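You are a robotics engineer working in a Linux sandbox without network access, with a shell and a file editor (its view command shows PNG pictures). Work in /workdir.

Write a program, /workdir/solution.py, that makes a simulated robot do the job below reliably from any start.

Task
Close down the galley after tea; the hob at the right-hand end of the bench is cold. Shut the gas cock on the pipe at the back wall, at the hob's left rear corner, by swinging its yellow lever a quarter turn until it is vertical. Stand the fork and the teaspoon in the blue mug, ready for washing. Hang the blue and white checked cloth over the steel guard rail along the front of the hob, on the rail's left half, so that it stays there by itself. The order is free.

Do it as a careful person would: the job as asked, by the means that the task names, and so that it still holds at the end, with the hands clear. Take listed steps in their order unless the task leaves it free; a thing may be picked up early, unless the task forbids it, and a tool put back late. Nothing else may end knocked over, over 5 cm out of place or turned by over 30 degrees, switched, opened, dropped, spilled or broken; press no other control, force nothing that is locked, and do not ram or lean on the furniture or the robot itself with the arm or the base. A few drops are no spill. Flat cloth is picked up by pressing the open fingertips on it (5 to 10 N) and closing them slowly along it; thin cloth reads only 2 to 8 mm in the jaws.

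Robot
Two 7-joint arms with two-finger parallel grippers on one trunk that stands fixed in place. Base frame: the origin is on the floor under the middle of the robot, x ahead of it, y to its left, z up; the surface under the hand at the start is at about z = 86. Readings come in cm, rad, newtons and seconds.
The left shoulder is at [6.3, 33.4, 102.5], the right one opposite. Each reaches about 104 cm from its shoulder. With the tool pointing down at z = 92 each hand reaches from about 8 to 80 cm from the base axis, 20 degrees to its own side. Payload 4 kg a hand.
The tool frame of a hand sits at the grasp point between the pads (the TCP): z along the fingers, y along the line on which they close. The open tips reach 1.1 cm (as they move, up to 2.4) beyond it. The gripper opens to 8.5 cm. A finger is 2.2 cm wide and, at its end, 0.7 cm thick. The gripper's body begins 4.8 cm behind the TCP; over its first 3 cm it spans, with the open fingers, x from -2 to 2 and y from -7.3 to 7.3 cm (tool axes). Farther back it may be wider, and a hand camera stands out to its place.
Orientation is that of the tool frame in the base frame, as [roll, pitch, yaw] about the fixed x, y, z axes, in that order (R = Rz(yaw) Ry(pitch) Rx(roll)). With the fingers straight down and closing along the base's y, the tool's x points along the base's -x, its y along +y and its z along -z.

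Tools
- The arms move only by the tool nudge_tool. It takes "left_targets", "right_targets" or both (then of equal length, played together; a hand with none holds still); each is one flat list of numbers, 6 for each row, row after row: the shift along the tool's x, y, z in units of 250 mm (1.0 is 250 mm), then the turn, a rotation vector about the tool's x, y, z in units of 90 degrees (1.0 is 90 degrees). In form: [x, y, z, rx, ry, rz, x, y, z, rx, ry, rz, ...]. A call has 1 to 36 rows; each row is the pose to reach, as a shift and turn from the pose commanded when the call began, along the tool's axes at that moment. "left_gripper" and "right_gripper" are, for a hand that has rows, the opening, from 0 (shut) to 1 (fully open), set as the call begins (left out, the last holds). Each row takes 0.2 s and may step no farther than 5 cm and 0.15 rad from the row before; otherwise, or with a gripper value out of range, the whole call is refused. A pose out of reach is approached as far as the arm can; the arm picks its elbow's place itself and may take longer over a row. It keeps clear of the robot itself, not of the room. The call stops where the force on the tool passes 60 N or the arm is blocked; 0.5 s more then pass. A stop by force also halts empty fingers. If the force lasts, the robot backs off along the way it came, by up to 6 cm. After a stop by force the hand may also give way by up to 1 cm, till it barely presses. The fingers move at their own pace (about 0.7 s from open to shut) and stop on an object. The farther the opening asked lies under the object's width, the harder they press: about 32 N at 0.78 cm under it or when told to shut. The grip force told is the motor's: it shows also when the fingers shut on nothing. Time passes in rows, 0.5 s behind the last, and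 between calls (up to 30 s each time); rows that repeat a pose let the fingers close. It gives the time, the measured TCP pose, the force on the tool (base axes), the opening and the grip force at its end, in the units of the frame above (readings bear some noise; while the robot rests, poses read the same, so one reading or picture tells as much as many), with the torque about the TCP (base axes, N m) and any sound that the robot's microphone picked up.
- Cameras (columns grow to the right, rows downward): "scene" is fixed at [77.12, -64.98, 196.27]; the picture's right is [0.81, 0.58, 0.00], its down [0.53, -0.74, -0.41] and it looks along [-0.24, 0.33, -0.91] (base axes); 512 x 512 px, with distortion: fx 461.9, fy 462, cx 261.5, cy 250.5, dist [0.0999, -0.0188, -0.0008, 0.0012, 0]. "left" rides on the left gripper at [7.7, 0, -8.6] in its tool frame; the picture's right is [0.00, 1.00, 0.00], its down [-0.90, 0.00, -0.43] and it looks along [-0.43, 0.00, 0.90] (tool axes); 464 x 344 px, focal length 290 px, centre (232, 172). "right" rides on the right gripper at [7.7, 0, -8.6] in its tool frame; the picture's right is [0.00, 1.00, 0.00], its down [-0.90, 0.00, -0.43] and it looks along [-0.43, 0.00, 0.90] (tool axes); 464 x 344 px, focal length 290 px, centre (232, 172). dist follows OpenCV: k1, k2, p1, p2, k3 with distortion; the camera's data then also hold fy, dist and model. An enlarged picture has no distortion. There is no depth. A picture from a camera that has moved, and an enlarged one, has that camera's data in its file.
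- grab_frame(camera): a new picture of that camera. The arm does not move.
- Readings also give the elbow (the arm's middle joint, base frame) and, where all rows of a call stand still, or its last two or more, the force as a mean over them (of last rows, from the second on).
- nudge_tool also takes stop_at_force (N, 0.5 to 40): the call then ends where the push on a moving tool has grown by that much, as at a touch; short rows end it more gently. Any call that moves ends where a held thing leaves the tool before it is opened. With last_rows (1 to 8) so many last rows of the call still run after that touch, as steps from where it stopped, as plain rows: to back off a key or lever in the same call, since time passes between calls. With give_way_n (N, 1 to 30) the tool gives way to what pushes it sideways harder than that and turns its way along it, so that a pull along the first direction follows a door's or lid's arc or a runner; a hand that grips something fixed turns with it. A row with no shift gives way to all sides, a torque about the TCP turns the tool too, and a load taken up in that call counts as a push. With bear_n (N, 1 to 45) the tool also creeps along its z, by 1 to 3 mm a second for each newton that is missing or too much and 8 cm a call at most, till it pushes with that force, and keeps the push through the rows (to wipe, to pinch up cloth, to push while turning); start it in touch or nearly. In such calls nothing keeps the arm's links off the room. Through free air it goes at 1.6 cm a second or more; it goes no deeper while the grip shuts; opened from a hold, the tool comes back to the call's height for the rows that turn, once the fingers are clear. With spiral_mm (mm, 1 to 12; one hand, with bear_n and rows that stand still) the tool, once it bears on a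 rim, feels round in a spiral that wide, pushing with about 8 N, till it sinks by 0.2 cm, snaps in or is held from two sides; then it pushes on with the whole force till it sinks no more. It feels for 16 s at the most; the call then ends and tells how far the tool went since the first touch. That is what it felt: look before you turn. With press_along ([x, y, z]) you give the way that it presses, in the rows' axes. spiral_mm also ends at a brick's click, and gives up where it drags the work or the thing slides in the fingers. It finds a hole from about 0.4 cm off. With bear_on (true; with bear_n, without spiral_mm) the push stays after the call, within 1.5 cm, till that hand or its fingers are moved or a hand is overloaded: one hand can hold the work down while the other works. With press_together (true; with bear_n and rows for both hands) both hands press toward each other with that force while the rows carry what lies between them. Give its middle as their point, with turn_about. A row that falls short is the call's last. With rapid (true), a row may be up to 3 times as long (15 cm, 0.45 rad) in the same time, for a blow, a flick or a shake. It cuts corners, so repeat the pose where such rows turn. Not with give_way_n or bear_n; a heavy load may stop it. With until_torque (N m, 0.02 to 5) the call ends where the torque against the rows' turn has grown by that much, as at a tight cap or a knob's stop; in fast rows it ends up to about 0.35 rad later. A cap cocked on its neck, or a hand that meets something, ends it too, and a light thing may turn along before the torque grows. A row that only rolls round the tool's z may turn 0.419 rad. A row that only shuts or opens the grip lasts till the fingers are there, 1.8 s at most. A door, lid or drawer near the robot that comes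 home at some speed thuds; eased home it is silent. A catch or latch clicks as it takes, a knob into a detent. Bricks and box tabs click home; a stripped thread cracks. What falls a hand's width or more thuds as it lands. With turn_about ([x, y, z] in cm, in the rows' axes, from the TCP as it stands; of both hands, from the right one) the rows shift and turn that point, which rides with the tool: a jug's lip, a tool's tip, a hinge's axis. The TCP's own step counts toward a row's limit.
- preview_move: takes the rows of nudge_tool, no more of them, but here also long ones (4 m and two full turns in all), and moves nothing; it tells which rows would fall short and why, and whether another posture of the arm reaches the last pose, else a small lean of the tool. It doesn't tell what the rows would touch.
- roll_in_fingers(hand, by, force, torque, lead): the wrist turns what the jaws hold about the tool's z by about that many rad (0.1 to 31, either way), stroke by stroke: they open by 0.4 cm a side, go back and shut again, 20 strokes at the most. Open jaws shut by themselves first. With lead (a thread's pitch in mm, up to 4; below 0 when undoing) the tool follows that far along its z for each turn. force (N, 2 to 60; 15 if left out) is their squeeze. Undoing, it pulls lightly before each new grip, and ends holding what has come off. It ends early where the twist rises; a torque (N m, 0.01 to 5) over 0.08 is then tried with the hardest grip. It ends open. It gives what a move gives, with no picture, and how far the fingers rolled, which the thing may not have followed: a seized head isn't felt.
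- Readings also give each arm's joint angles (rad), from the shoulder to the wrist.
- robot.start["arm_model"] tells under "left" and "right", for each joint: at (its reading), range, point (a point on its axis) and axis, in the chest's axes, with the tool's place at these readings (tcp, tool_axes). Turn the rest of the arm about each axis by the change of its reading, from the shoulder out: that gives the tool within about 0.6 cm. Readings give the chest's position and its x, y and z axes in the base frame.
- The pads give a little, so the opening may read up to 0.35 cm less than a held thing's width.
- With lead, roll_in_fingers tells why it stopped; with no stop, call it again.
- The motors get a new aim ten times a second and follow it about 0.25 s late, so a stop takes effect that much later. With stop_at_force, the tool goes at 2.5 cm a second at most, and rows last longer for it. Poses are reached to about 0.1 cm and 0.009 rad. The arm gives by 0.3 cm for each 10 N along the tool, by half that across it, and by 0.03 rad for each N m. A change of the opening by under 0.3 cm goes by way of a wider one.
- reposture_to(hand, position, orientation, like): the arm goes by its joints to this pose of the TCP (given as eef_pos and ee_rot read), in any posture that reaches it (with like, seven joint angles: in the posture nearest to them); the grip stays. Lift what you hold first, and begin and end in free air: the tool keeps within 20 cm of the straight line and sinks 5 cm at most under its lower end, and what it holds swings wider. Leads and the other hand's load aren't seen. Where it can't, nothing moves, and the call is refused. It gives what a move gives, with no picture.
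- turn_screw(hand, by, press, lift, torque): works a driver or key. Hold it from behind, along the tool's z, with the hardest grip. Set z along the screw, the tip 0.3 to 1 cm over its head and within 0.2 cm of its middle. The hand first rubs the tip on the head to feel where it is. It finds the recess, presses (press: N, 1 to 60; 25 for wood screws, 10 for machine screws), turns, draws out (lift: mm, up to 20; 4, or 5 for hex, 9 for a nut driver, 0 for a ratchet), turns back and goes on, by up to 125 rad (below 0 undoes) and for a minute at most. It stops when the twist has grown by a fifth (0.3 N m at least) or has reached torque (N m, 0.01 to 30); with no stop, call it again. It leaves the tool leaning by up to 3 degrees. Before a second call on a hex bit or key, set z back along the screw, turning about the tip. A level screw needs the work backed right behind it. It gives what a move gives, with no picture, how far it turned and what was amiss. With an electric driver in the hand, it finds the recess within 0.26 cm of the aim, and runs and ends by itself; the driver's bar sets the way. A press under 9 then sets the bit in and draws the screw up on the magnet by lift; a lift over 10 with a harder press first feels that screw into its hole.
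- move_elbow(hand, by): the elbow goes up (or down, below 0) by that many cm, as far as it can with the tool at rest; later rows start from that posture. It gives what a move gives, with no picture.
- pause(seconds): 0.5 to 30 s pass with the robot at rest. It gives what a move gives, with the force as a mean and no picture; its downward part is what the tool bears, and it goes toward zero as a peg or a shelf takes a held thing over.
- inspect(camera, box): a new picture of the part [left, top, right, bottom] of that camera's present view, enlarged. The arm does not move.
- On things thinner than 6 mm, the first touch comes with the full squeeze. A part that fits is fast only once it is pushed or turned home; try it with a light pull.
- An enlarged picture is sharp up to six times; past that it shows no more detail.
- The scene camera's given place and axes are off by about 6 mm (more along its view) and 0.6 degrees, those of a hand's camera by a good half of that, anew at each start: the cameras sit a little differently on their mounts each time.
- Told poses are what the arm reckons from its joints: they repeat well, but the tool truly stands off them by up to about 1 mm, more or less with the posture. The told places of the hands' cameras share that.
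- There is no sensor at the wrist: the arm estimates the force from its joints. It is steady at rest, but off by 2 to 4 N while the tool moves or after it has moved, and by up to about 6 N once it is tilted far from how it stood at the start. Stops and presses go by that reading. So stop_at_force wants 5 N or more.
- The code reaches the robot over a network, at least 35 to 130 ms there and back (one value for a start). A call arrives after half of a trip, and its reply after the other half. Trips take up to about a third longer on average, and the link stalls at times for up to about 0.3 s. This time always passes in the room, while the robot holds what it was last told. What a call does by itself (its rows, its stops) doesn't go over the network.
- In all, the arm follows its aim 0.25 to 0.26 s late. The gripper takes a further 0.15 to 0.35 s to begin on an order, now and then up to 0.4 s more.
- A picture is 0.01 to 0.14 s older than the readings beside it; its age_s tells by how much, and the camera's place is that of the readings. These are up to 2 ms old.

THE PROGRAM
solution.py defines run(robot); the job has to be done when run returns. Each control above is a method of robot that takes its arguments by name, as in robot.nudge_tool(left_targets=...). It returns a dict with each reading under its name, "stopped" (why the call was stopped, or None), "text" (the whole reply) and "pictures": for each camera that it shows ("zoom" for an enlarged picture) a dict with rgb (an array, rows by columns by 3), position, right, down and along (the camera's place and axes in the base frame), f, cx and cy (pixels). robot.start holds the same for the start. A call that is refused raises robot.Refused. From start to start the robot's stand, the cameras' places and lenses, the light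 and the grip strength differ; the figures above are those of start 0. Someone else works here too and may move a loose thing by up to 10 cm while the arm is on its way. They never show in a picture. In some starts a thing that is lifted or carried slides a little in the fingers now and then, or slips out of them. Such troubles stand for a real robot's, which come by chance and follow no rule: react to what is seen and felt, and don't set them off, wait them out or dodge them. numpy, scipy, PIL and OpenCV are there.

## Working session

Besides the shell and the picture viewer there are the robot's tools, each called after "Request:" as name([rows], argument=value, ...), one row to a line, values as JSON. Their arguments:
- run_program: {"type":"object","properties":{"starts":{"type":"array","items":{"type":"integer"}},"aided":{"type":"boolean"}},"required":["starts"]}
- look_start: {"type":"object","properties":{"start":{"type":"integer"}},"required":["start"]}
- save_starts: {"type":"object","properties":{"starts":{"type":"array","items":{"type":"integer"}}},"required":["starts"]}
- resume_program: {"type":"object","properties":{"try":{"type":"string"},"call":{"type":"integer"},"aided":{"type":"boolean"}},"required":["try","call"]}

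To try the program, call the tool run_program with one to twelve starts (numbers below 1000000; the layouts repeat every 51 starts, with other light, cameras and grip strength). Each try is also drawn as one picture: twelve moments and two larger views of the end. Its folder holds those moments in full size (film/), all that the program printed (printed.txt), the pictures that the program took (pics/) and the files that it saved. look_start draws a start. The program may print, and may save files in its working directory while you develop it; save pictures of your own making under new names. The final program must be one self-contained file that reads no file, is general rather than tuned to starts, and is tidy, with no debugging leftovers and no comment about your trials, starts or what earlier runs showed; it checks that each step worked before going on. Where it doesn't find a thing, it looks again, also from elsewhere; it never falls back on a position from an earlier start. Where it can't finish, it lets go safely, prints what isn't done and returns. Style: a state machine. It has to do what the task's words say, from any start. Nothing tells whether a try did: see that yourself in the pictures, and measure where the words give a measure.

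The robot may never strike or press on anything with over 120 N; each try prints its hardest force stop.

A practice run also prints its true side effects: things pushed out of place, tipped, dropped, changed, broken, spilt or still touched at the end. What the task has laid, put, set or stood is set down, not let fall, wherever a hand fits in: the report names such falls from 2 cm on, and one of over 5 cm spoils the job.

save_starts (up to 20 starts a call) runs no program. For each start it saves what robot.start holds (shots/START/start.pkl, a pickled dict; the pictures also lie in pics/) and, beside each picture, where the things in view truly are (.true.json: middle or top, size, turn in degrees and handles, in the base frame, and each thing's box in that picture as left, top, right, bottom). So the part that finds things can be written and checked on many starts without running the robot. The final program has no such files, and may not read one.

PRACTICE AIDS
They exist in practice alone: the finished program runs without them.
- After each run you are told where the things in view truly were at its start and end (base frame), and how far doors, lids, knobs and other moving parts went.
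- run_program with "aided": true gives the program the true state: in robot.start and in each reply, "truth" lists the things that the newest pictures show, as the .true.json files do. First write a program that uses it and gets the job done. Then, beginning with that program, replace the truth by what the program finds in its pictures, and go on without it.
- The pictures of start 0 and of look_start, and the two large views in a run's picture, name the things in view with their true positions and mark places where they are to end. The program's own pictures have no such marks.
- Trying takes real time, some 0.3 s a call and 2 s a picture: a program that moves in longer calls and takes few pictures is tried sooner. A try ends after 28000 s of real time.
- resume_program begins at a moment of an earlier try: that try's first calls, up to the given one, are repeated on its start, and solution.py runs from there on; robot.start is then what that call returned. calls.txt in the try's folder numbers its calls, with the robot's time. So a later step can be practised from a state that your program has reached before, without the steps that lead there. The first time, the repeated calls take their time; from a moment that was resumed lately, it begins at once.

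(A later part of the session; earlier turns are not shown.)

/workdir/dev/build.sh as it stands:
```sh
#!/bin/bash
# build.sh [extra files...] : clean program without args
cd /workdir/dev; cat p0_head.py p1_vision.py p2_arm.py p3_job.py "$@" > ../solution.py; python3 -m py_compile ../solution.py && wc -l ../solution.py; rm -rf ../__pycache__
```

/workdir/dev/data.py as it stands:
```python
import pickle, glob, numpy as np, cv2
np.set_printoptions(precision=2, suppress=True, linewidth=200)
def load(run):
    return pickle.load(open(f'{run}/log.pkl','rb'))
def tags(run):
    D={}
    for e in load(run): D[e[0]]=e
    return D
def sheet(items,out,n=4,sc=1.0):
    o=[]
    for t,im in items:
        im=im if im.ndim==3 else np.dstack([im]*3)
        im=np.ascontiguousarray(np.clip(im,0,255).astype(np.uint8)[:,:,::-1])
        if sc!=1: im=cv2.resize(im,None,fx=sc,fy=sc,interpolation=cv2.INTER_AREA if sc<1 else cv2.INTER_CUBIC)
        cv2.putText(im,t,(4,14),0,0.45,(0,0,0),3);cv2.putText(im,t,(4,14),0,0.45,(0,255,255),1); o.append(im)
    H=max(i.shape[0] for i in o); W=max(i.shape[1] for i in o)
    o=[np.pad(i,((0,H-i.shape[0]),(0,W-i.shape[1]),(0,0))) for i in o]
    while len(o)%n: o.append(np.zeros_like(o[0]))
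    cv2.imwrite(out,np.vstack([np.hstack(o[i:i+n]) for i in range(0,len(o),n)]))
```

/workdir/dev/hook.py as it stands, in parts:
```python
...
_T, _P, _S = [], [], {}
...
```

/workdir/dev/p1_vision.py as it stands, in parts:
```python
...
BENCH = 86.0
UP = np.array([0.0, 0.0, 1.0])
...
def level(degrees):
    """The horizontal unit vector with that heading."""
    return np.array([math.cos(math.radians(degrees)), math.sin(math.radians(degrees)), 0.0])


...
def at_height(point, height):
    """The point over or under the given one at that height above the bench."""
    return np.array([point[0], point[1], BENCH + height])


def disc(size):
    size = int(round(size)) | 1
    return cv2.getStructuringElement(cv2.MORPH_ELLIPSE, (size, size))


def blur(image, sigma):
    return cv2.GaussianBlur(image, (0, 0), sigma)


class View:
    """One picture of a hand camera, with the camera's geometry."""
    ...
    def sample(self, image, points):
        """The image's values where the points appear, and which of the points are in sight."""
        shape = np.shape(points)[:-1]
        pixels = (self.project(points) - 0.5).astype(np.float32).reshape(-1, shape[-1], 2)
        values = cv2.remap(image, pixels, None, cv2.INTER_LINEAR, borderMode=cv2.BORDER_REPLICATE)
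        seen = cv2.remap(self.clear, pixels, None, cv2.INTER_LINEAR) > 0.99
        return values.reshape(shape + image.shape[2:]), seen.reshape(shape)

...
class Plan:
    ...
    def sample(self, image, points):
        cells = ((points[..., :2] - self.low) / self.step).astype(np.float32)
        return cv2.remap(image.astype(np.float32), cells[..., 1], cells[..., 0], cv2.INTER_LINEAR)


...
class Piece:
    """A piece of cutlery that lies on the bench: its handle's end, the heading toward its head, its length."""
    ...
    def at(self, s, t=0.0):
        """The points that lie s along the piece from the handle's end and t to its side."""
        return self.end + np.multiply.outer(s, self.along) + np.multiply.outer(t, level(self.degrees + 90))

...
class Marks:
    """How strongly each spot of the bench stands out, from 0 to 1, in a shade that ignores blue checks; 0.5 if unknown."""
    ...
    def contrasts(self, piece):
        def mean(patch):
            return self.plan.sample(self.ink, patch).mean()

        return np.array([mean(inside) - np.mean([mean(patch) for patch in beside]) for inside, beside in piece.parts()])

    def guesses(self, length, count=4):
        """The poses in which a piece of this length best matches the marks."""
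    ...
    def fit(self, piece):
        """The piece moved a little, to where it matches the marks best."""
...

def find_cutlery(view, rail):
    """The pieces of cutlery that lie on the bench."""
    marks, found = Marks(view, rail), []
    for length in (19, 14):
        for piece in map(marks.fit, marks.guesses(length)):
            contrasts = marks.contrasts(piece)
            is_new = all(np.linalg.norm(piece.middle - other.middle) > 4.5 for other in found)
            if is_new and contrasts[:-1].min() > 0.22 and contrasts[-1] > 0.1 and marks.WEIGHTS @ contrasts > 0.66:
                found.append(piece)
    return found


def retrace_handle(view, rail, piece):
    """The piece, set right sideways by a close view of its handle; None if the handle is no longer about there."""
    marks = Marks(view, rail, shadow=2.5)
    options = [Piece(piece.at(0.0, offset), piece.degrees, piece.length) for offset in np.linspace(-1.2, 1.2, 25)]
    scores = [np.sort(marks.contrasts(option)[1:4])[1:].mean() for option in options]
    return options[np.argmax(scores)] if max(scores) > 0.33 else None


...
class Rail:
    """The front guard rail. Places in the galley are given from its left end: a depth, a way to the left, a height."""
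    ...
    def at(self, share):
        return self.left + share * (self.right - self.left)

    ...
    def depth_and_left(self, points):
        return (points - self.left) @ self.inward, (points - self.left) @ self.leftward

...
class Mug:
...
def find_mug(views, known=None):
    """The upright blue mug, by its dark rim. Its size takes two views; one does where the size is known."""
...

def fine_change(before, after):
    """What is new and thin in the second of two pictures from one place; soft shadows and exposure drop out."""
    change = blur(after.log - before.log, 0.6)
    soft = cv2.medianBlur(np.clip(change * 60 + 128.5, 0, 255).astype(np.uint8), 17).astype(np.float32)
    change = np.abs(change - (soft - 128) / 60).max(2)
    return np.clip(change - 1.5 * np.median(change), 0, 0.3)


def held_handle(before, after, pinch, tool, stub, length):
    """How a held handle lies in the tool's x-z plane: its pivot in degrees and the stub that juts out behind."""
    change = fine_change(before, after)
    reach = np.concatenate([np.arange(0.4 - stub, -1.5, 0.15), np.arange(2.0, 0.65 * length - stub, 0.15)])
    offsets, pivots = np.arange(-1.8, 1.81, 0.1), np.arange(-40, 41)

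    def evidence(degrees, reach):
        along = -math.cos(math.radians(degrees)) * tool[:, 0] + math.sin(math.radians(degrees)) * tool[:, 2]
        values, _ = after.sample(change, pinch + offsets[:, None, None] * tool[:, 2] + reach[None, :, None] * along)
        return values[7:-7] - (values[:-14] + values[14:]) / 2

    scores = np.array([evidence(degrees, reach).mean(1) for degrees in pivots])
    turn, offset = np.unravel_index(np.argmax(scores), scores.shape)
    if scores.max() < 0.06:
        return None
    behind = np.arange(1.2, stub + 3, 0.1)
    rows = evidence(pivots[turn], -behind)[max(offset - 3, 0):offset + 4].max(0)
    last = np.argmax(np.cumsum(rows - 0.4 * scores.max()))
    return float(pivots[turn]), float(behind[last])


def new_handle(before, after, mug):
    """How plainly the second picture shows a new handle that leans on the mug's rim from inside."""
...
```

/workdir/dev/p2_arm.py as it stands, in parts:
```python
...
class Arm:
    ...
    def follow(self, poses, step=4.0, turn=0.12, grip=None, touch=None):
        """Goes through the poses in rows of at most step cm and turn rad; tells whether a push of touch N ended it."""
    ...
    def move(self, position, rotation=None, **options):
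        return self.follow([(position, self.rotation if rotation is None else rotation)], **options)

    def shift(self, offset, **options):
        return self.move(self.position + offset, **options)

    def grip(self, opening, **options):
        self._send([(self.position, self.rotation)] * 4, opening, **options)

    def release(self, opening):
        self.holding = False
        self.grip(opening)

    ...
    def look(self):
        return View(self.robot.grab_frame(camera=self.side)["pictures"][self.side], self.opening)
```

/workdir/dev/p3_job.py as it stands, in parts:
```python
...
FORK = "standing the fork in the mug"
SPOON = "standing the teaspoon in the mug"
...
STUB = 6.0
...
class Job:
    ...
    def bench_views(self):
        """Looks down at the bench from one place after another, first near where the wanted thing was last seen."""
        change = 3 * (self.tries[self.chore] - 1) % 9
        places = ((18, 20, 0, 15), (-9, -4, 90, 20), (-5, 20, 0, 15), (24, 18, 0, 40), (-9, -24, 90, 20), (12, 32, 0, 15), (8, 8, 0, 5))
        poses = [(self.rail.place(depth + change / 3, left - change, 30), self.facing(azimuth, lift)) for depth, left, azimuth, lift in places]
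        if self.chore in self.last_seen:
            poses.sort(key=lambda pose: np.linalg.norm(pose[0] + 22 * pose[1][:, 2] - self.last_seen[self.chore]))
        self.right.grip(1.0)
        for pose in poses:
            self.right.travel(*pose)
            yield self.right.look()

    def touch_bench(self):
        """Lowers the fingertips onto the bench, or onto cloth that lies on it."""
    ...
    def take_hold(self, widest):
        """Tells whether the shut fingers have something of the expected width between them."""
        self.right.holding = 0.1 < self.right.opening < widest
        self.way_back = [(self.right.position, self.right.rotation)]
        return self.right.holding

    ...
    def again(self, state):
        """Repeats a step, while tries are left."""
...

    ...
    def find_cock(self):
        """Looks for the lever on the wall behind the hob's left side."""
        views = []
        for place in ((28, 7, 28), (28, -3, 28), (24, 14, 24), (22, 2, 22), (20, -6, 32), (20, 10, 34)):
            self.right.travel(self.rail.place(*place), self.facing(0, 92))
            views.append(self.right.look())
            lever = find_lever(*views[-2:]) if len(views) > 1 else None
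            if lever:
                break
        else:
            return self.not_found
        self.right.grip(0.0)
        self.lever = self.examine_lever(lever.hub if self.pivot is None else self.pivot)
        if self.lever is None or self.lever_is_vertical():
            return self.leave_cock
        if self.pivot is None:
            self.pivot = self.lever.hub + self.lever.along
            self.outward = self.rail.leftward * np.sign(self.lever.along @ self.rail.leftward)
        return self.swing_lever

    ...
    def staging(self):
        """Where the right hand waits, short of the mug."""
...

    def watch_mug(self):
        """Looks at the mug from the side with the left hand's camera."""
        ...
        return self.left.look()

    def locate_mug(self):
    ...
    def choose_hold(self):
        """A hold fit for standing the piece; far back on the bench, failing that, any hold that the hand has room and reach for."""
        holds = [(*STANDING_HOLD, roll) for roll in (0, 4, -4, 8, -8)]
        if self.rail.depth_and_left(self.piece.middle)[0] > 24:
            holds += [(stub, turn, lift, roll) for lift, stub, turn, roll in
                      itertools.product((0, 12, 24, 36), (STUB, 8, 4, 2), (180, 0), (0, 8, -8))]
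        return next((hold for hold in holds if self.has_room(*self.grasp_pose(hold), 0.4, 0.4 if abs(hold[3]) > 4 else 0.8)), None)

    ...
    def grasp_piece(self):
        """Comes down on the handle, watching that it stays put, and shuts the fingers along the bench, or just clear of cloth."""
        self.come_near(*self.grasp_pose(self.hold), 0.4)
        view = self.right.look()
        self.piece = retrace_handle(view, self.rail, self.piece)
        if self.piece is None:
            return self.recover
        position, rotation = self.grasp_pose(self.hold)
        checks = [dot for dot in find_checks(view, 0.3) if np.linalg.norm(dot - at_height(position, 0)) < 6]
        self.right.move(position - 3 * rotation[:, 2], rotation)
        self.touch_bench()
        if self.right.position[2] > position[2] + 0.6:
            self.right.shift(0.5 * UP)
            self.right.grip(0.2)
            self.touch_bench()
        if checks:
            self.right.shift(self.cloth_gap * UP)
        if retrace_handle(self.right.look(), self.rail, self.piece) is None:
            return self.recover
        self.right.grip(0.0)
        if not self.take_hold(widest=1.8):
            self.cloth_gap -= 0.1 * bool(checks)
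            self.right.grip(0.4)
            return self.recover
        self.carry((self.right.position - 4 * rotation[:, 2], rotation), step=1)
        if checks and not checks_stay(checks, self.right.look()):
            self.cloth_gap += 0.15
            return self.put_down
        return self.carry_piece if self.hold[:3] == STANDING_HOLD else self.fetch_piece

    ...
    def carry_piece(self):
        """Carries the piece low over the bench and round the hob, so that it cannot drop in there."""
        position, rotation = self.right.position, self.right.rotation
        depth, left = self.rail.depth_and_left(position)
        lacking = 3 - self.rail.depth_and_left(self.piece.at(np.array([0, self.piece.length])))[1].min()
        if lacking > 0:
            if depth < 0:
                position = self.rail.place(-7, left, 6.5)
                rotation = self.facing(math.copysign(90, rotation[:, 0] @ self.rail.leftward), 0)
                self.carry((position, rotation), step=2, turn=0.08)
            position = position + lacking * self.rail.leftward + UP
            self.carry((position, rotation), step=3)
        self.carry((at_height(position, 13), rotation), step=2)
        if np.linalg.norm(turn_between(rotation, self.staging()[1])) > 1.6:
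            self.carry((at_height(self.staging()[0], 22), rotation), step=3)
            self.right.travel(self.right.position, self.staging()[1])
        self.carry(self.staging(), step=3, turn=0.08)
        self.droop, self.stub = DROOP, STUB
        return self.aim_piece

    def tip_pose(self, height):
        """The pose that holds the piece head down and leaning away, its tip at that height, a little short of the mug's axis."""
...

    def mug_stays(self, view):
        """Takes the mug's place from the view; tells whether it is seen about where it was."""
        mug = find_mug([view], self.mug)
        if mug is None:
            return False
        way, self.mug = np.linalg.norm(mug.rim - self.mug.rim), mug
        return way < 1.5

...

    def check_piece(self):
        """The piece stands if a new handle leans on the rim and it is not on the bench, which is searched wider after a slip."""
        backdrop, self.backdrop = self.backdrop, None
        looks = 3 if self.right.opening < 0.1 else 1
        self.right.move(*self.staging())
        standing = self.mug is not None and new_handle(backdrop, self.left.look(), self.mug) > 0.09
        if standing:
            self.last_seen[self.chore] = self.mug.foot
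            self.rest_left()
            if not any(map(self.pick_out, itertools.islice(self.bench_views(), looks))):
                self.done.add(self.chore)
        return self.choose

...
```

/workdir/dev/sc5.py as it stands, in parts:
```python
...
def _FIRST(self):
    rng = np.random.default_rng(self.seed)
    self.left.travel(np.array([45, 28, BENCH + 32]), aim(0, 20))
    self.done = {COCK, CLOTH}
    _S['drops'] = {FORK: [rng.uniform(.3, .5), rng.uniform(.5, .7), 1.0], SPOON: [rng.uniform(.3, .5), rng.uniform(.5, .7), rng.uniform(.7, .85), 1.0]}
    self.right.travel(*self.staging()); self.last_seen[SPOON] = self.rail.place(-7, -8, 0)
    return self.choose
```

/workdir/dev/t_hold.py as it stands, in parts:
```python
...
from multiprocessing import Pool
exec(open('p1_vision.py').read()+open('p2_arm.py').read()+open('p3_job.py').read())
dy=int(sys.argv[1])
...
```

View /workdir/dev/s1.png

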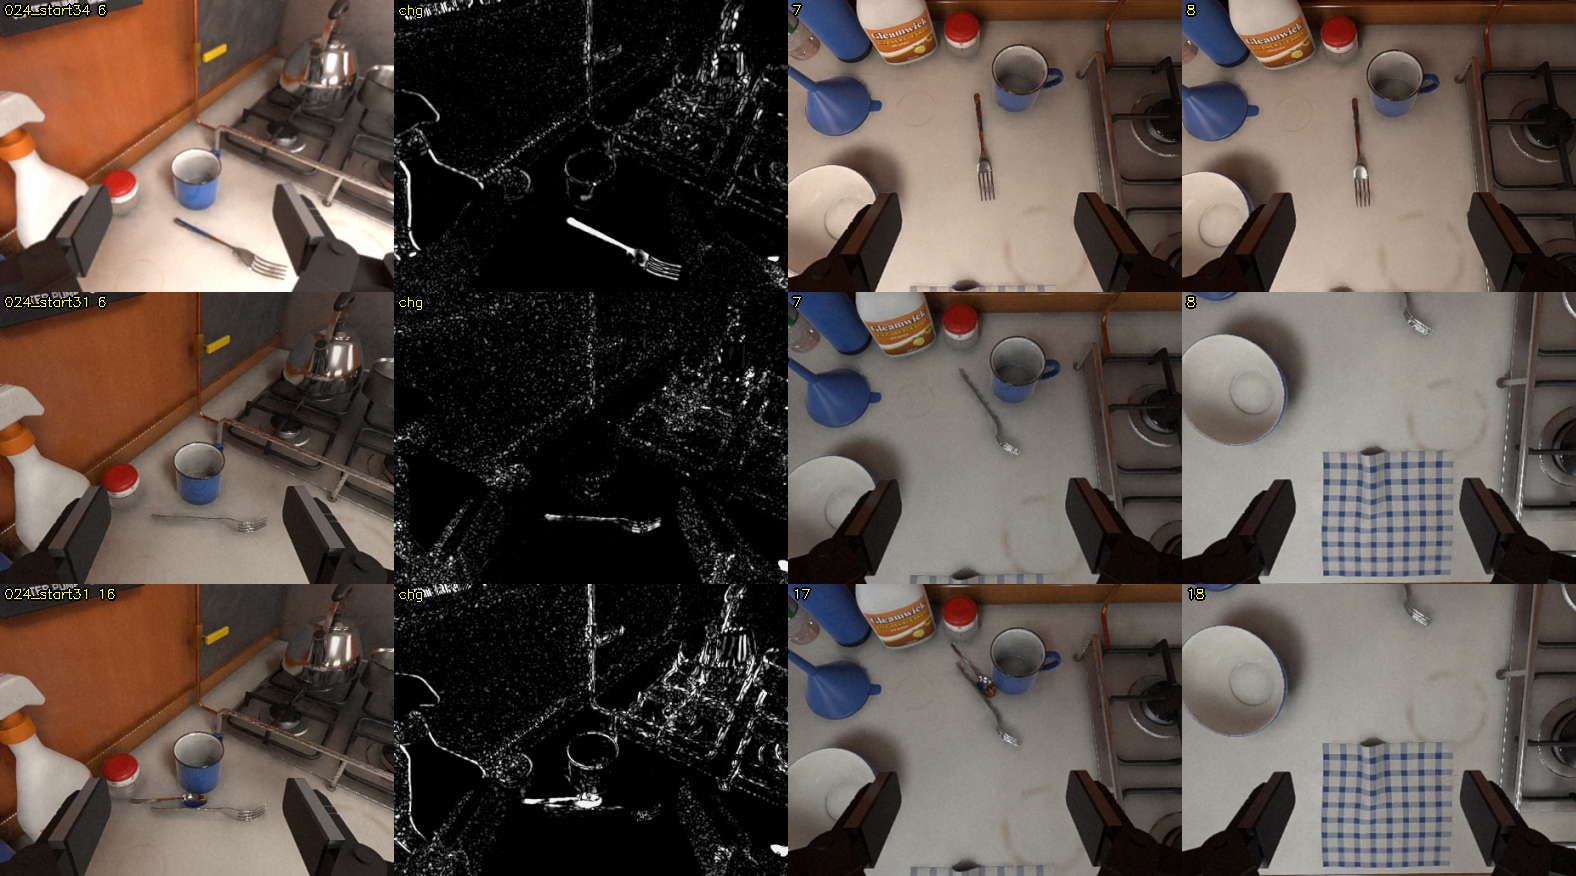

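```bash
cd /workdir/dev; cat > t_far.py <<'E'
from data import *
import sys
from multiprocessing import Pool
exec(open('p1_vision.py').read())
def things(t):
    if t is None: return []
    return t['things'] if isinstance(t,dict) else t
S=[]
for run in sorted(glob.glob('../runs/024_*')):
    P=load(run); dy=[0,10,5][int(run.split('start')[1])%3]; seen=set()
    for i,(st,side,pic,o,meas,T) in enumerate(P):
        for t in things(T):
            if t['name'] in('fork','teaspoon') and t['centre'][2]<88 and t['centre'][0]>68 and st in('check_piece','find_piece','hover_over_piece'):
                key=(t['name'],tuple(np.round(t['centre'])),tuple(np.round(pic['position'])))
                if key in seen: continue
                seen.add(key); S.append((run[-7:],i,st[:5],side,pic,o,dy,t))
def f(e):
    run,i,st,side,pic,o,dy,t=e
    rail=Rail(np.array([38,-36.4+dy,94]),np.array([38,-84+dy,94])); L={'fork':19.5,'teaspoon':14}[t['name']]
    v=View(pic,o); T=Piece(at_height(np.array(t['centre'])-level(t['yaw'])*L/2,.8),t['yaw'],L)
    if not v.sample(v.shade,T.at(np.linspace(-1,L+1,9))[None])[1].all(): return None
    M=Marks(v,rail); F=M.fit(T); c=M.contrasts(F)
    hit=[p for p in find_cutlery(v,rail) if np.linalg.norm(p.middle-T.middle)<3]
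    return f"{run} {i} {st} {side[0]} {t['name'][:4]} {t['centre'][:2]} tilt {t['tilt']} "+(f"HIT {hit[0].length:.1f} {hit[0].degrees-t['yaw']-360:.0f}" if hit else f"miss {c} {M.WEIGHTS@c:.2f}")
with Pool(2) as p: R=[r for r in p.map(f,S) if r]
print(len(R),sum('HIT' in r for r in R)); print('\n'.join(r for r in R if 'miss' in r or ' l ' in r))
E
OMP_NUM_THREADS=1 python3 t_far.py
```

```text
40 35
start30 51 check l teas [78.9, -13.1] tilt 176 HIT 14.5 -3
start30 64 check l teas [81.3, -14.2] tilt 176 HIT 14.2 -5
start30 77 check l teas [75.1, -17.5] tilt 3 HIT 13.9 3
start31 6 check l fork [78.6, -9.2] tilt 99 miss [0.6  0.48 0.32 0.24 0.41 0.78 0.02 0.55] 0.43
start31 7 check r fork [78.6, -9.2] tilt 99 miss [0.55 0.67 0.66 0.59 0.4  0.74 0.   0.53] 0.54
start31 16 check l fork [78.5, -9.0] tilt 99 miss [ 0.78  0.31  0.07  0.25  0.56  0.64 -0.15  0.36] 0.37
start31 17 check r fork [78.5, -9.0] tilt 99 miss [ 0.72  0.57  0.38  0.67  0.46  0.8  -0.18  0.39] 0.50
start31 17 check r teas [85.2, -6.4] tilt 0 miss [0.83 0.9  0.15 0.39 0.66 0.32 0.93 0.9 ] 0.64
start34 6 check l fork [74.1, -8.0] tilt 0 HIT 18.5 1
start34 42 check l teas [82.9, -6.6] tilt 18 HIT 13.4 1
```

```bash
cd /workdir/dev; cat > t_fp.py <<'E'
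from data import *
import sys,re
from multiprocessing import Pool
exec(open('p1_vision.py').read()); cv2.setNumThreads(1)
def things(t):
    if t is None: return []
    return t['things'] if isinstance(t,dict) else t
S=[]
for run in sorted(glob.glob('../runs/01[3578]_*')+glob.glob('../runs/02[34]_*')):
    try: P=load(run)
    except Exception: continue
    n=int(run.split('start')[1]); m=re.search(r'find_rail Rail\(left=array\(\[ *([-\d.]+), *([-\d.]+)',open(run+'/log.txt').read())
    dy=round(float(m.group(2))+36.4) if m else [0,10,5][n%3]; seen=set()
    for i,e in enumerate(P):
        if len(e)<6: continue
        st,side,pic,o,meas,T=e
        if side=='right' and st in('check_piece','find_piece','hover_over_piece','find_cloth','survey'):
            key=tuple(np.round(pic['position']/4))
            if key in seen: continue
            seen.add(key); S.append((run[8:],i,st[:5],pic,o,dy,[t for t in things(T) if t['name'] in('fork','teaspoon')]))
def f(e):
    run,i,st,pic,o,dy,ts=e
    rail=Rail(np.array([38,-36.4+dy,94]),np.array([38,-84+dy,94])); v=View(pic,o); M=Marks(v,rail); out=[]
    for L in (19,14):
        for p in map(M.fit,M.guesses(L)):
            out.append((run,i,st,dy,p.middle,p.degrees,p.length,M.contrasts(p),[(t['name'],t['centre'],t['yaw'],t['tilt']) for t in ts]))
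    return out
print(len(S))
with Pool(2) as p: R=p.map(f,S,8)
pickle.dump(R,open('/tmp/fp.pkl','wb'))
E
time OMP_NUM_THREADS=1 python3 t_fp.py
cat > t_fp2.py <<'E'
from data import *
R=pickle.load(open('/tmp/fp.pkl','rb')); W=np.array([2,2,2,2,2,1,1,2])/14
for out in R:
    strict=[o for o in out if o[7][:-1].min()>.22 and o[7][-1]>.1 and W@o[7]>.66 and 12<o[6]<23]; shown=[]
    for o in out:
        c=o[7]; d=np.array([*c[:5],max(c[5:7]),c[7]])
        if d[:-1].min()>.2 and d[-1]>.1 and d.mean()>.48 and 12<o[6]<23 and all(np.linalg.norm(o[4]-s[4])>4.5 for s in strict+shown):
            shown.append(o); print(o[0],o[1],o[2],(o[4]-[0,o[3],0])[:2].round(0),round(o[5]),round(o[6],1),c.round(1),round(d.mean(),2),[t[0] for t in o[8] if np.linalg.norm(np.array(t[1])-o[4])<4])
E
python3 t_fp2.py
```

```text
188
015_start19 2 find_ [ 26. -27.] 90 14.4 [0.4 0.7 0.7 0.8 0.5 0.3 0.3 0.1] 0.51 []
015_start19 2 find_ [ 26. -33.] 98 13.4 [ 0.3  0.6  0.6  0.7  0.5  1.  -0.2  0.3] 0.57 []
015_start19 19 find_ [ 37. -47.] 274 13.6 [ 0.9  0.7  0.7  0.3  0.5  0.9 -0.   0.3] 0.62 ['teaspoon']
015_start19 21 find_ [26.  3.] 265 18.7 [ 0.2  0.5  0.5  0.3  0.6 -0.   0.8  0.5] 0.49 []
015_start19 21 find_ [ 26. -15.] 97 13.3 [0.2 0.5 0.6 0.6 0.6 0.9 0.2 0.2] 0.5 []
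015_start19 22 find_ [66.  0.] 220 12.1 [ 0.6  0.9  0.8  0.8  0.3  0.8 -0.2  0.2] 0.62 []
015_start19 24 find_ [68.  1.] 246 14.4 [0.7 0.8 0.9 0.4 0.2 0.4 0.4 0.4] 0.55 []
015_start19 25 find_ [ 26. -29.] 90 14.1 [0.4 0.7 0.7 0.7 0.5 0.3 0.3 0.2] 0.51 []
015_start19 25 find_ [ 37. -48.] 273 13.7 [ 0.9  0.7  0.6  0.3  0.4  0.9 -0.   0.3] 0.6 ['teaspoon']
015_start19 25 find_ [ 26. -34.] 97 13.5 [ 0.3  0.6  0.6  0.7  0.5  1.  -0.2  0.4] 0.59 []
015_start20 2 find_ [ 25. -27.] 92 13.9 [ 0.4  0.7  0.7  0.7  0.5  0.5 -0.1  0.4] 0.56 []
015_start20 19 find_ [ 36. -49.] 275 13.6 [0.9 0.8 0.6 0.4 0.6 0.9 0.1 0.5] 0.68 ['teaspoon']
015_start20 19 find_ [ 26. -40.] 269 13.9 [0.2 0.7 0.7 0.7 0.6 0.3 0.3 0.2] 0.51 []
015_start20 20 find_ [ 36. -50.] 272 14.2 [0.7 0.7 0.6 0.4 0.4 0.1 0.7 0.7] 0.59 ['teaspoon']
015_start20 22 find_ [67.  1.] 233 12.8 [ 0.7  0.8  0.5  0.5  0.2  0.9 -0.1  0.3] 0.53 []
015_start20 24 find_ [94.  3.] 315 12.5 [0.8 0.9 0.8 0.3 0.4 0.5 0.7 0.3] 0.59 []
015_start20 25 find_ [ 36. -49.] 275 13.8 [ 0.9  0.7  0.7  0.6  0.5  1.  -0.   0.2] 0.66 ['teaspoon']
015_start20 25 find_ [ 25. -30.] 268 14.0 [0.4 0.7 0.7 0.7 0.6 0.  0.5 0.4] 0.56 []
015_start20 26 find_ [ 36. -49.] 275 13.5 [0.9 0.7 0.6 0.4 0.6 1.  0.  0.4] 0.65 ['teaspoon']
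015_start20 26 find_ [ 25. -42.] 269 13.5 [0.4 0.7 0.7 0.7 0.6 0.3 0.4 0.2] 0.54 []
015_start20 27 find_ [ 36. -49.] 273 13.9 [0.8 0.7 0.6 0.3 0.4 0.3 0.7 0.7] 0.6 ['teaspoon']
017_start23 1 hover [ 26. -42.] 94 18.9 [0.2 0.5 0.6 0.5 0.6 0.7 0.5 0.9] 0.57 []
017_start23 4 find_ [ 26. -35.] 96 13.9 [ 0.2  0.6  0.7  0.7  0.5  0.9 -0.   0.1] 0.54 []
017_start23 6 find_ [ 26. -28.] 269 19.3 [0.4 0.8 0.9 0.9 0.5 0.1 0.5 0.1] 0.58 []
017_start23 7 hover [ 26. -16.] 87 13.6 [ 0.4  0.9  0.9  0.9  0.6 -0.   0.5  0.1] 0.61 []
017_start23 7 hover [ 62. -23.] 267 13.0 [0.4 0.9 0.9 0.9 0.4 0.8 0.5 0.1] 0.64 ['fork']
017_start23 16 check [ 92. -11.] 106 20.1 [0.9 0.4 0.4 0.5 0.7 0.4 0.9 0.8] 0.65 []
017_start23 16 check [95.  4.] 229 18.9 [ 0.5  0.4  0.8  0.2  0.6  0.4 -0.2  0.6] 0.5 []
017_start23 16 check [ 67. -26.] 36 13.1 [0.7 0.3 0.6 0.3 0.5 0.9 0.3 0.5] 0.55 []
017_start24 0 find_ [ 26. -48.] 96 13.6 [0.2 0.5 0.7 0.4 0.7 0.8 0.5 0.2] 0.5 []
017_start24 5 find_ [ 26. -52.] 98 12.3 [0.3 0.4 0.6 0.6 0.6 0.9 0.6 0.4] 0.54 []
017_start24 6 find_ [ 27. -36.] 265 19.3 [0.4 0.6 0.6 0.3 0.5 0.2 0.8 0.3] 0.51 []
017_start24 6 find_ [ 26. -26.] 270 16.7 [0.5 0.9 0.9 0.8 0.5 0.1 0.5 0.1] 0.59 []
018_start24 0 find_ [ 26. -47.] 94 18.8 [ 0.2  0.6  0.7  0.3  0.6  0.7 -0.1  0.7] 0.55 []
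018_start24 4 find_ [ 26. -30.] 98 13.0 [0.3 0.6 0.7 0.7 0.6 0.8 0.1 0.6] 0.6 []
018_start24 16 find_ [ 26. -28.] 97 13.5 [0.3 0.6 0.7 0.6 0.6 0.8 0.2 0.4] 0.57 []
018_start24 17 find_ [ 26. -13.] 98 13.8 [ 0.3  0.5  0.6  0.6  0.5  0.7 -0.1  0.4] 0.52 []
018_start29 0 find_ [ 26. -44.] 96 13.8 [ 0.2  0.7  0.7  0.7  0.5  0.9 -0.   0.6] 0.62 []
018_start29 13 find_ [26. -1.] 262 13.4 [0.2 0.5 0.6 0.4 0.6 0.  1.  0.5] 0.54 []
018_start29 28 find_ [ 38. -24.] 294 14.2 [0.7 0.7 0.6 0.6 0.8 0.5 0.5 0.6] 0.64 ['teaspoon']
018_start29 28 find_ [ 26. -24.] 266 14.4 [ 0.9  0.7  0.7  0.7  0.5 -0.   0.7  0.1] 0.62 []
018_start29 30 find_ [ 39. -23.] 295 14.2 [0.7 0.4 0.4 0.5 0.8 0.4 0.4 0.4] 0.52 ['teaspoon']
018_start29 33 find_ [69.  0.] 246 13.2 [0.7 0.9 0.9 0.5 0.2 0.5 0.3 0.4] 0.6 []
023_start200 0 surve [ 26. -26.] 97 12.7 [0.3 0.4 0.6 0.6 0.7 0.9 0.8 0.4] 0.55 []
023_start200 3 surve [ 33. -52.] 115 12.9 [0.8 0.4 0.3 0.4 0.6 0.6 0.6 0.8] 0.55 []
023_start200 3 surve [ 31. -44.] 265 12.9 [0.4 0.5 0.5 0.3 0.5 0.9 0.4 0.8] 0.56 []
023_start200 31 find_ [ 26. -16.] 99 12.8 [0.3 0.5 0.5 0.6 0.5 0.9 0.2 0.6] 0.56 []
023_start200 41 check [93. -8.] 104 19.1 [0.7 0.4 0.2 0.4 0.6 0.6 0.9 0.8] 0.58 []
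023_start200 42 find_ [ 26. -15.] 99 13.2 [0.3 0.5 0.5 0.5 0.5 0.9 0.1 0.5] 0.52 []
023_start200 42 find_ [26. -4.] 263 13.8 [ 0.2  0.5  0.6  0.6  0.6 -0.   0.9  0.1] 0.51 []
023_start201 0 surve [ 26. -25.] 97 13.2 [0.2 0.6 0.6 0.6 0.7 0.9 0.5 0.4] 0.56 []
023_start201 1 surve [ 27. -24.] 98 18.9 [0.5 0.2 0.3 0.4 0.7 0.9 0.2 0.4] 0.49 []
023_start201 2 surve [ 27. -63.] 88 14.1 [0.4 0.9 1.  1.  0.6 0.1 0.5 0.3] 0.65 []
023_start201 3 surve [ 31. -44.] 265 12.7 [0.7 0.7 0.7 0.5 0.6 0.9 0.3 0.8] 0.69 []
023_start201 3 surve [ 27. -41.] 269 12.7 [ 1.   0.9  0.9  0.9  0.3 -0.   0.4  0.2] 0.68 []
023_start201 4 surve [ 32. -42.] 262 18.6 [0.5 0.2 0.3 0.4 0.6 0.9 0.3 0.8] 0.51 []
023_start201 16 find_ [ 26. -10.] 268 13.9 [0.4 0.6 0.6 0.6 0.5 0.  0.4 0.2] 0.49 []
023_start201 16 find_ [ 26. -14.] 99 13.5 [ 0.2  0.4  0.4  0.5  0.5  0.8 -0.   0.6] 0.49 []
023_start201 16 find_ [26.  1.] 262 14.2 [ 0.3  0.5  0.4  0.2  0.5 -0.2  0.9  0.5] 0.49 []
023_start201 28 hover [ 46. -35.] 185 12.8 [ 0.5  0.7  0.7  0.7  0.4  0.7 -0.   0.2] 0.56 []
023_start201 32 hover [ 26. -44.] 97 14.1 [0.3 0.6 0.6 0.2 0.5 0.8 0.6 0.9] 0.55 []
023_start201 41 find_ [ 26. -13.] 272 17.6 [0.5 0.6 0.6 0.6 0.7 0.5 0.5 0.2] 0.54 []
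023_start202 3 surve [ 31. -45.] 265 12.7 [0.6 0.6 0.7 0.4 0.6 0.9 0.4 0.8] 0.66 []
023_start202 3 surve [ 33. -53.] 114 12.5 [0.8 0.4 0.3 0.3 0.6 0.7 0.5 0.8] 0.56 []
023_start202 4 surve [ 27. -55.] 265 18.4 [0.5 0.5 0.6 0.7 0.4 0.2 0.8 0.2] 0.52 []
023_start202 4 surve [ 32. -42.] 263 19.2 [0.5 0.2 0.3 0.2 0.7 0.9 0.4 0.9] 0.51 []
023_start202 22 check [68.  1.] 243 13.9 [0.7 0.9 0.9 0.4 0.2 0.5 0.3 0.4] 0.57 []
023_start202 24 find_ [ 26. -24.] 89 13.4 [0.3 0.7 0.7 0.7 0.4 0.2 0.3 0.7] 0.55 []
023_start202 33 find_ [26. -9.] 91 12.9 [0.4 0.7 0.7 0.8 0.6 0.3 0.2 0.3] 0.54 []
023_start202 33 find_ [26. -4.] 263 13.2 [ 0.3  0.6  0.7  0.8  0.5 -0.1  0.9  0.2] 0.57 []
023_start203 0 surve [27. -6.] 267 12.7 [0.3 0.6 0.6 0.7 0.5 0.4 0.3 0.3] 0.48 []
023_start203 3 surve [ 33. -53.] 114 12.7 [0.8 0.4 0.3 0.3 0.6 0.7 0.5 0.9] 0.57 []
023_start203 3 surve [ 31. -45.] 265 12.9 [0.7 0.6 0.6 0.4 0.6 0.9 0.4 0.8] 0.63 []
023_start203 4 surve [ 32. -42.] 262 19.6 [0.5 0.2 0.3 0.2 0.7 0.9 0.5 0.8] 0.51 []
023_start203 27 find_ [ 26. -25.] 96 13.9 [0.2 0.6 0.7 0.7 0.5 0.8 0.  0.8] 0.63 []
023_start203 35 check [68.  1.] 248 14.6 [0.7 0.9 1.  0.4 0.2 0.3 0.5 0.4] 0.58 []
023_start203 35 check [95.  3.] 317 12.3 [0.8 0.9 0.8 0.3 0.5 0.3 0.8 0.3] 0.62 []
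023_start203 36 find_ [26. -5.] 264 13.8 [0.2 0.5 0.6 0.7 0.5 0.  0.9 0.2] 0.52 []
023_start203 36 find_ [ 26. -15.] 99 13.0 [0.2 0.4 0.5 0.5 0.5 0.9 0.2 0.5] 0.5 []
023_start203 37 find_ [ 25. -13.] 86 14.4 [0.4 0.4 0.4 0.5 0.6 0.5 0.7 0.3] 0.48 []
023_start204 0 surve [ 26. -21.] 97 13.7 [0.2 0.4 0.4 0.5 0.6 0.7 0.6 0.4] 0.49 []
023_start204 3 surve [ 32. -53.] 114 13.4 [0.8 0.3 0.3 0.4 0.5 0.6 0.6 0.7] 0.52 []
023_start204 3 surve [ 31. -45.] 267 13.1 [0.4 0.5 0.6 0.2 0.5 0.9 0.4 0.7] 0.54 []
023_start204 4 surve [ 31. -45.] 266 13.3 [0.9 0.5 0.6 0.3 0.6 0.9 0.1 0.8] 0.67 []
023_start204 22 check [94.  2.] 314 12.3 [0.8 0.9 0.8 0.3 0.4 0.6 0.7 0.3] 0.61 []
023_start204 24 find_ [ 26. -27.] 97 13.3 [ 0.3  0.6  0.6  0.7  0.5  0.9 -0.   0.1] 0.52 []
023_start204 25 hover [ 26. -41.] 96 13.3 [0.2 0.5 0.5 0.4 0.4 0.7 0.2 0.8] 0.52 []
023_start204 33 find_ [ 26. -12.] 98 13.5 [ 0.3  0.5  0.6  0.6  0.5  0.7 -0.3  0.6] 0.54 []
023_start205 0 surve [ 26. -31.] 96 13.7 [0.2 0.5 0.5 0.5 0.5 0.9 0.3 0.5] 0.53 []
023_start205 1 surve [ 26. -46.] 99 12.3 [0.5 0.6 0.7 0.3 0.6 0.8 0.5 0.4] 0.56 []
023_start205 3 surve [ 33. -53.] 118 13.3 [0.6 0.5 0.2 0.4 0.7 0.8 0.5 0.8] 0.58 []
023_start205 4 surve [ 31. -45.] 265 13.3 [0.7 0.6 0.5 0.2 0.7 1.  0.3 0.9] 0.65 []
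023_start205 4 surve [ 26. -62.] 91 14.0 [0.5 0.7 0.7 0.7 0.5 0.3 0.2 0.2] 0.5 []
023_start205 38 find_ [26. -8.] 91 14.6 [0.3 0.7 0.8 0.8 0.5 0.3 0.4 0.3] 0.55 []
023_start205 38 find_ [26. -0.] 261 12.8 [0.3 0.5 0.6 0.5 0.5 0.1 1.  0.7] 0.59 []
023_start205 38 find_ [ 26. -15.] 96 13.5 [0.2 0.4 0.5 0.6 0.6 0.8 0.2 0.2] 0.48 []
024_start30 7 check [95.  2.] 314 12.5 [0.8 0.9 0.9 0.3 0.4 0.5 0.8 0.3] 0.62 []
024_start30 9 hover [93. -9.] 104 19.1 [0.9 0.5 0.3 0.5 0.6 0.4 0.8 0.8] 0.61 []
024_start30 11 hover [93. -9.] 104 19.2 [0.9 0.5 0.2 0.5 0.7 0.5 0.7 0.8] 0.6 []
024_start30 45 find_ [ 26. -44.] 96 13.7 [ 0.3  0.5  0.6  0.6  0.5  0.8 -0.   0.7] 0.58 []
024_start31 7 check [ 79. -19.] 212 18.9 [ 0.5  0.7  0.7  0.6  0.4  0.7 -0.   0.5] 0.59 ['fork']
024_start31 7 check [68.  1.] 249 13.6 [0.7 0.8 0.9 0.4 0.2 0.5 0.4 0.4] 0.56 []
024_start31 10 find_ [ 26. -44.] 96 14.1 [ 0.3  0.6  0.7  0.7  0.5  0.8 -0.   0.7] 0.6 []
024_start34 7 check [68.  1.] 250 13.7 [0.7 0.9 0.9 0.4 0.2 0.4 0.4 0.4] 0.58 []
024_start34 8 find_ [93.  2.] 316 12.0 [0.8 0.9 0.9 0.2 0.5 0.5 0.7 0.3] 0.62 []
024_start34 20 check [92. -9.] 105 18.9 [0.9 0.5 0.2 0.5 0.6 0.4 0.8 0.8] 0.62 []
024_start34 20 check [93.  3.] 231 14.3 [ 0.5  0.8  0.6  0.2  0.6  0.7 -0.1  0.6] 0.59 []
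024_start34 36 find_ [ 26. -44.] 96 14.0 [ 0.2  0.6  0.7  0.7  0.5  0.8 -0.1  0.7] 0.62 []
024_start34 45 hover [ 82. -26.] 122 13.8 [0.6 0.5 0.6 0.6 0.3 0.2 0.5 0.6] 0.52 []
024_start34 45 hover [92. -7.] 107 13.8 [0.3 0.3 0.3 0.5 0.6 0.4 0.8 0.8] 0.51 []
real	1m48.738s
user	3m32.598s
sys	0m0.671s
```

```bash
cd /workdir/dev; cat > ed.py <<'E'
def edit(path,pairs):
    s=open(path).read()
    for a,b in pairs:
        assert s.count(a)==1,(a,s.count(a))
        s=s.replace(a,b)
    open(path,'w').write(s)
def between(path,a,b):
    s=open(path).read(); i=s.index(a); return s[i:s.index(b,i)]
E
python3 - <<'E'
from ed import *
V='p1_vision.py'; P='p3_job.py'
edit(V,[
(between(V,"def find_cutlery","def retrace_handle"),'''def find_cutlery(view, rail):
    """The pieces of cutlery that lie on the bench. A fork that lies on its edge shows only one shoulder."""
    marks, found = Marks(view, rail), []
    pieces = [marks.fit(guess) for length in (19, 14) for guess in marks.guesses(length)]
    for piece in sorted(pieces, key=lambda piece: -marks.WEIGHTS @ marks.contrasts(piece)):
        contrasts, (depth, _) = marks.contrasts(piece), rail.depth_and_left(piece.middle)
        score, shoulders = marks.WEIGHTS @ contrasts, contrasts[5:7]
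        flat = score > 0.66 and shoulders.min() > 0.22
        on_edge = score > 0.48 and shoulders.max() > 0.22 and piece.length > 17 and depth > -3
        is_new = all(np.linalg.norm(piece.middle - other.middle) > 4.5 for other in found)
        if is_new and (flat or on_edge) and contrasts[:5].min() > 0.22 and contrasts[-1] > 0.1 and depth < 50:
            found.append(piece)
    return found


'''),
(between(V,"def fine_change","def held_handle"),'''def fine_change(before, after):
    """What is new and thin in the second of two pictures from one place; soft shadows, exposure and a slight shake drop out."""
    old, new = blur(before.log, 0.6), blur(after.log, 0.6)
    soft = cv2.medianBlur(np.clip((new - old) * 60 + 128.5, 0, 255).astype(np.uint8), 17).astype(np.float32)
    new = new - (soft - 128) / 60
    change = np.maximum(new - cv2.dilate(old, disc(5)), cv2.erode(old, disc(5)) - new).max(2)
    return np.clip(change, 0, 0.3)


'''),
])
edit(P,[
("places = ((18, 20, 0, 15), (-9, -4, 90, 20), (-5, 20, 0, 15), (24, 18, 0, 40), (-9, -24, 90, 20), (12, 32, 0, 15), (8, 8, 0, 5))",
 "places = ((18, 20, 0, 15), (-9, -4, 90, 20), (-5, 20, 0, 15), (24, 18, 0, 40),\n                  (-9, -24, 90, 20), (12, 32, 0, 15), (8, 8, 0, 5), (30, 10, 20, 30))"),
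("itertools.product((0, 12, 24, 36), (STUB, 8, 4, 2), (180, 0), (0, 8, -8))]","itertools.product((0, 12, 24, 36, 46), (STUB, 8, 4, 2), (180, 0), (0, 8, -8, 15, -15))]"),
(between(P,"        if self.right.position[2] > position[2] + 0.6:","        self.right.grip(0.0)\n        if not self.take_hold(widest=1.8)"),
'''        if retrace_handle(self.right.look(), self.rail, self.piece) is None:
            return self.recover
        if self.right.position[2] > position[2] + 0.35:
            self.right.shift(0.5 * UP)
            self.right.grip(0.2)
            self.touch_bench()
        if checks:
            self.right.shift(self.cloth_gap * UP)
'''),
("""shuts the fingers along the bench, or just clear of cloth.\"\"\"""","""shuts the fingers along the bench, or just clear of cloth.

        Where one finger lands early, as on the bench's raised edge, the hand narrows and comes down again.
        \"\"\""""),
(between(P,"    def mug_stays","    def check_piece"),'''    def mug_moved(self, view):
        """Takes the mug's place from the view; gives how far it is from where it was, or None if it is not seen."""
        mug = find_mug([view], self.mug)
        if mug is None:
            return None
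        way, self.mug = np.linalg.norm(mug.rim - self.mug.rim), mug
        return way

    def aim_piece(self):
        """Brings the tip over the mug, once that is at rest, and sees from the side how the piece sits in the fingers."""
        self.right.move(*self.staging(), step=3, turn=0.08)
        self.backdrop = self.watch_mug()
        way = self.mug_moved(self.backdrop)
        if way is None and not self.locate_mug():
            return self.put_down
        if way is None or way > 1.5:
            return self.again(self.aim_piece)
        self.right.move(*self.tip_pose(self.mug.rim[2] - BENCH + 3.2), step=4, turn=0.1)
        view = self.left.look()
        way = self.mug_moved(view)
        if way is None or way > 0.8:
            return self.again(self.aim_piece)
        position, rotation = self.right.measured
        seat = held_handle(self.backdrop, view, position + 2 * rotation[:, 2], rotation, self.stub, self.piece.length)
        self.droop, self.stub = seat or (self.droop, self.stub)
        if self.droop < -20 or self.piece.length - self.stub < 6:
            self.right.move(*self.staging(), step=3, turn=0.08)
            return self.put_down
        return self.stand_piece

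    def stand_piece(self):
        """Lowers the head to the floor of the mug and lets the handle down onto the rim."""
        rim = self.mug.rim[2] - BENCH
        self.right.follow([self.tip_pose(rim + 1.5), self.tip_pose(4.5)], step=1.2, turn=0.08)
        if (self.mug_moved(self.left.look()) or 0.0) > 1.5:
            self.right.shift(rim * UP, step=2)
            return self.again(self.aim_piece)
        self.right.move(*self.tip_pose(max(0.8 * (9.7 - self.piece.length + self.stub), 0.7)), step=0.4, touch=7)
        self.right.release(0.25)
        self.right.shift(-6 * self.right.rotation[:, 2], step=1.5)
        self.right.shift(6 * UP)
        return self.check_piece

'''),
])
E
cat > t_new.py <<'E'
from data import *
import re
exec(open('p1_vision.py').read())
def things(t):
    if t is None: return []
    return t['things'] if isinstance(t,dict) else t
for run in sorted(glob.glob('../runs/013_*')+glob.glob('../runs/01[678]_*')+glob.glob('../runs/02[34]_*')):
    try: P=load(run)
    except Exception: continue
    txt=open(run+'/log.txt').read(); out=[]; mug=None; back=None; old=re.findall(r'held_handle (.*) [\d.]+s',txt)
    m=re.search(r'find_mug Mug\(rim=array\(\[ *([-\d.]+), *([-\d.]+), *([-\d.]+)',txt)
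    if not m: continue
    mug=Mug(np.array([float(x) for x in m.groups()]),4.4)
    for i,e in enumerate(P):
        if e[1]!='left': continue
        v=View(e[2],e[3]); p,R=e[4]
        if e[0]=='aim_piece':
            mug=find_mug([v],mug) or mug
            if p[0]<65: back=v
            elif back is not None and '/02' in run:
                L=19.2 if p[2]>108 else 13.9; h=held_handle(back,v,p+2*R[:,2],R,6.0,L); out.append(f"H{L:.0f} {h and (h[0],round(h[1],1))}")
        if e[0]=='check_piece' and back is not None: out.append(f"N {new_handle(back,v,mug):.2f}")
    print(run[8:],' | '.join(out),'   old',[re.sub(r'(\.\d)\d+',r'\1',o) for o in old] if '/02' in run else '')
E
python3 t_new.py
```

```text
017_start23 N 0.23    old 
018_start24 N 0.23    old 
023_start200 H19 (-5.0, 5.9) | N 0.21 | H14 (-9.0, 6.0) | H14 (-8.0, 5.9) | N 0.30    old ['(-5.0, 5.8)', '(-8.0, 5.9)']
023_start201 H19 (-4.0, 4.3) | N 0.18 | H14 (-7.0, 5.4) | N 0.17    old ['(-3.0, 4.3)', '(-7.0, 5.4)']
023_start202 H19 (-5.0, 5.9) | N 0.25 | H14 (-9.0, 5.8) | N 0.25    old ['(-5.0, 5.9)', '(-9.0, 5.8)']
023_start203 H19 (-4.0, 6.2) | N 0.26 | H14 (-8.0, 6.8) | N 0.24    old ['(-5.0, 6.2)', '(-7.0, 6.8)']
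023_start204 H19 (-5.0, 6.2) | N 0.27 | H14 (-10.0, 6.3) | N 0.17    old ['(-5.0, 6.2)', '(-10.0, 6.3)']
023_start205 H19 (-5.0, 6.2) | N 0.22 | N 0.04    old ['(-5.0, 6.2)']
024_start30 N 0.05 | N 0.15 | N 0.24 | N 0.14 | N 0.05 | N 0.05 | N 0.25    old []
024_start31 N 0.03 | N 0.04    old []
024_start34 N 0.12 | N 0.09 | N 0.25 | N 0.10    old []
```

```bash
cd /workdir/dev; sed -i 's/> 0.09$/> 0.12/' p3_job.py; grep -n "new_handle" p3_job.py; python3 - <<'E'
s=open('sc5.py').read()
i=s.index("    _S['drops'] = {"); j=s.index("\n",i)
s=s[:i]+"    _S['drops'] = {FORK: [rng.uniform(.1, .3), rng.uniform(.3, .6)], SPOON: [rng.uniform(.1, .3), rng.uniform(.3, .5), rng.uniform(.5, .65)]}"+s[j:]
open('sc5.py','w').write(s)
E
./build.sh hook.py sc_base.py sc5.py; cat > res.sh <<'E'
#!/bin/bash
for r in /workdir/runs/$1*; do echo == $r; grep "INJECT\|RES\|STATE \(fetch\|draw\|not_f\|put_d\|recov\)\|new_handle\|held_handle\|REFUSED\|None [0-9.]*s$\|Error" $r/log.txt | sed 's/np.float64//g; s/array//g; s/standing the //; s/ in the mug//; s/ t [0-9.]* call.*//; s/ [0-9.]*s$//; s/\(\.[0-9][0-9]\)[0-9]*/\1/g; s/STATE //; s/  */ /g' | cut -c1-110 | tr '\n' ';' | sed 's/INJECT/\nINJ/g'; echo; done
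E
chmod +x res.sh
```

```text
455:        standing = self.mug is not None and new_handle(backdrop, self.left.look(), self.mug) > 0.12
1440 ../solution.py
```

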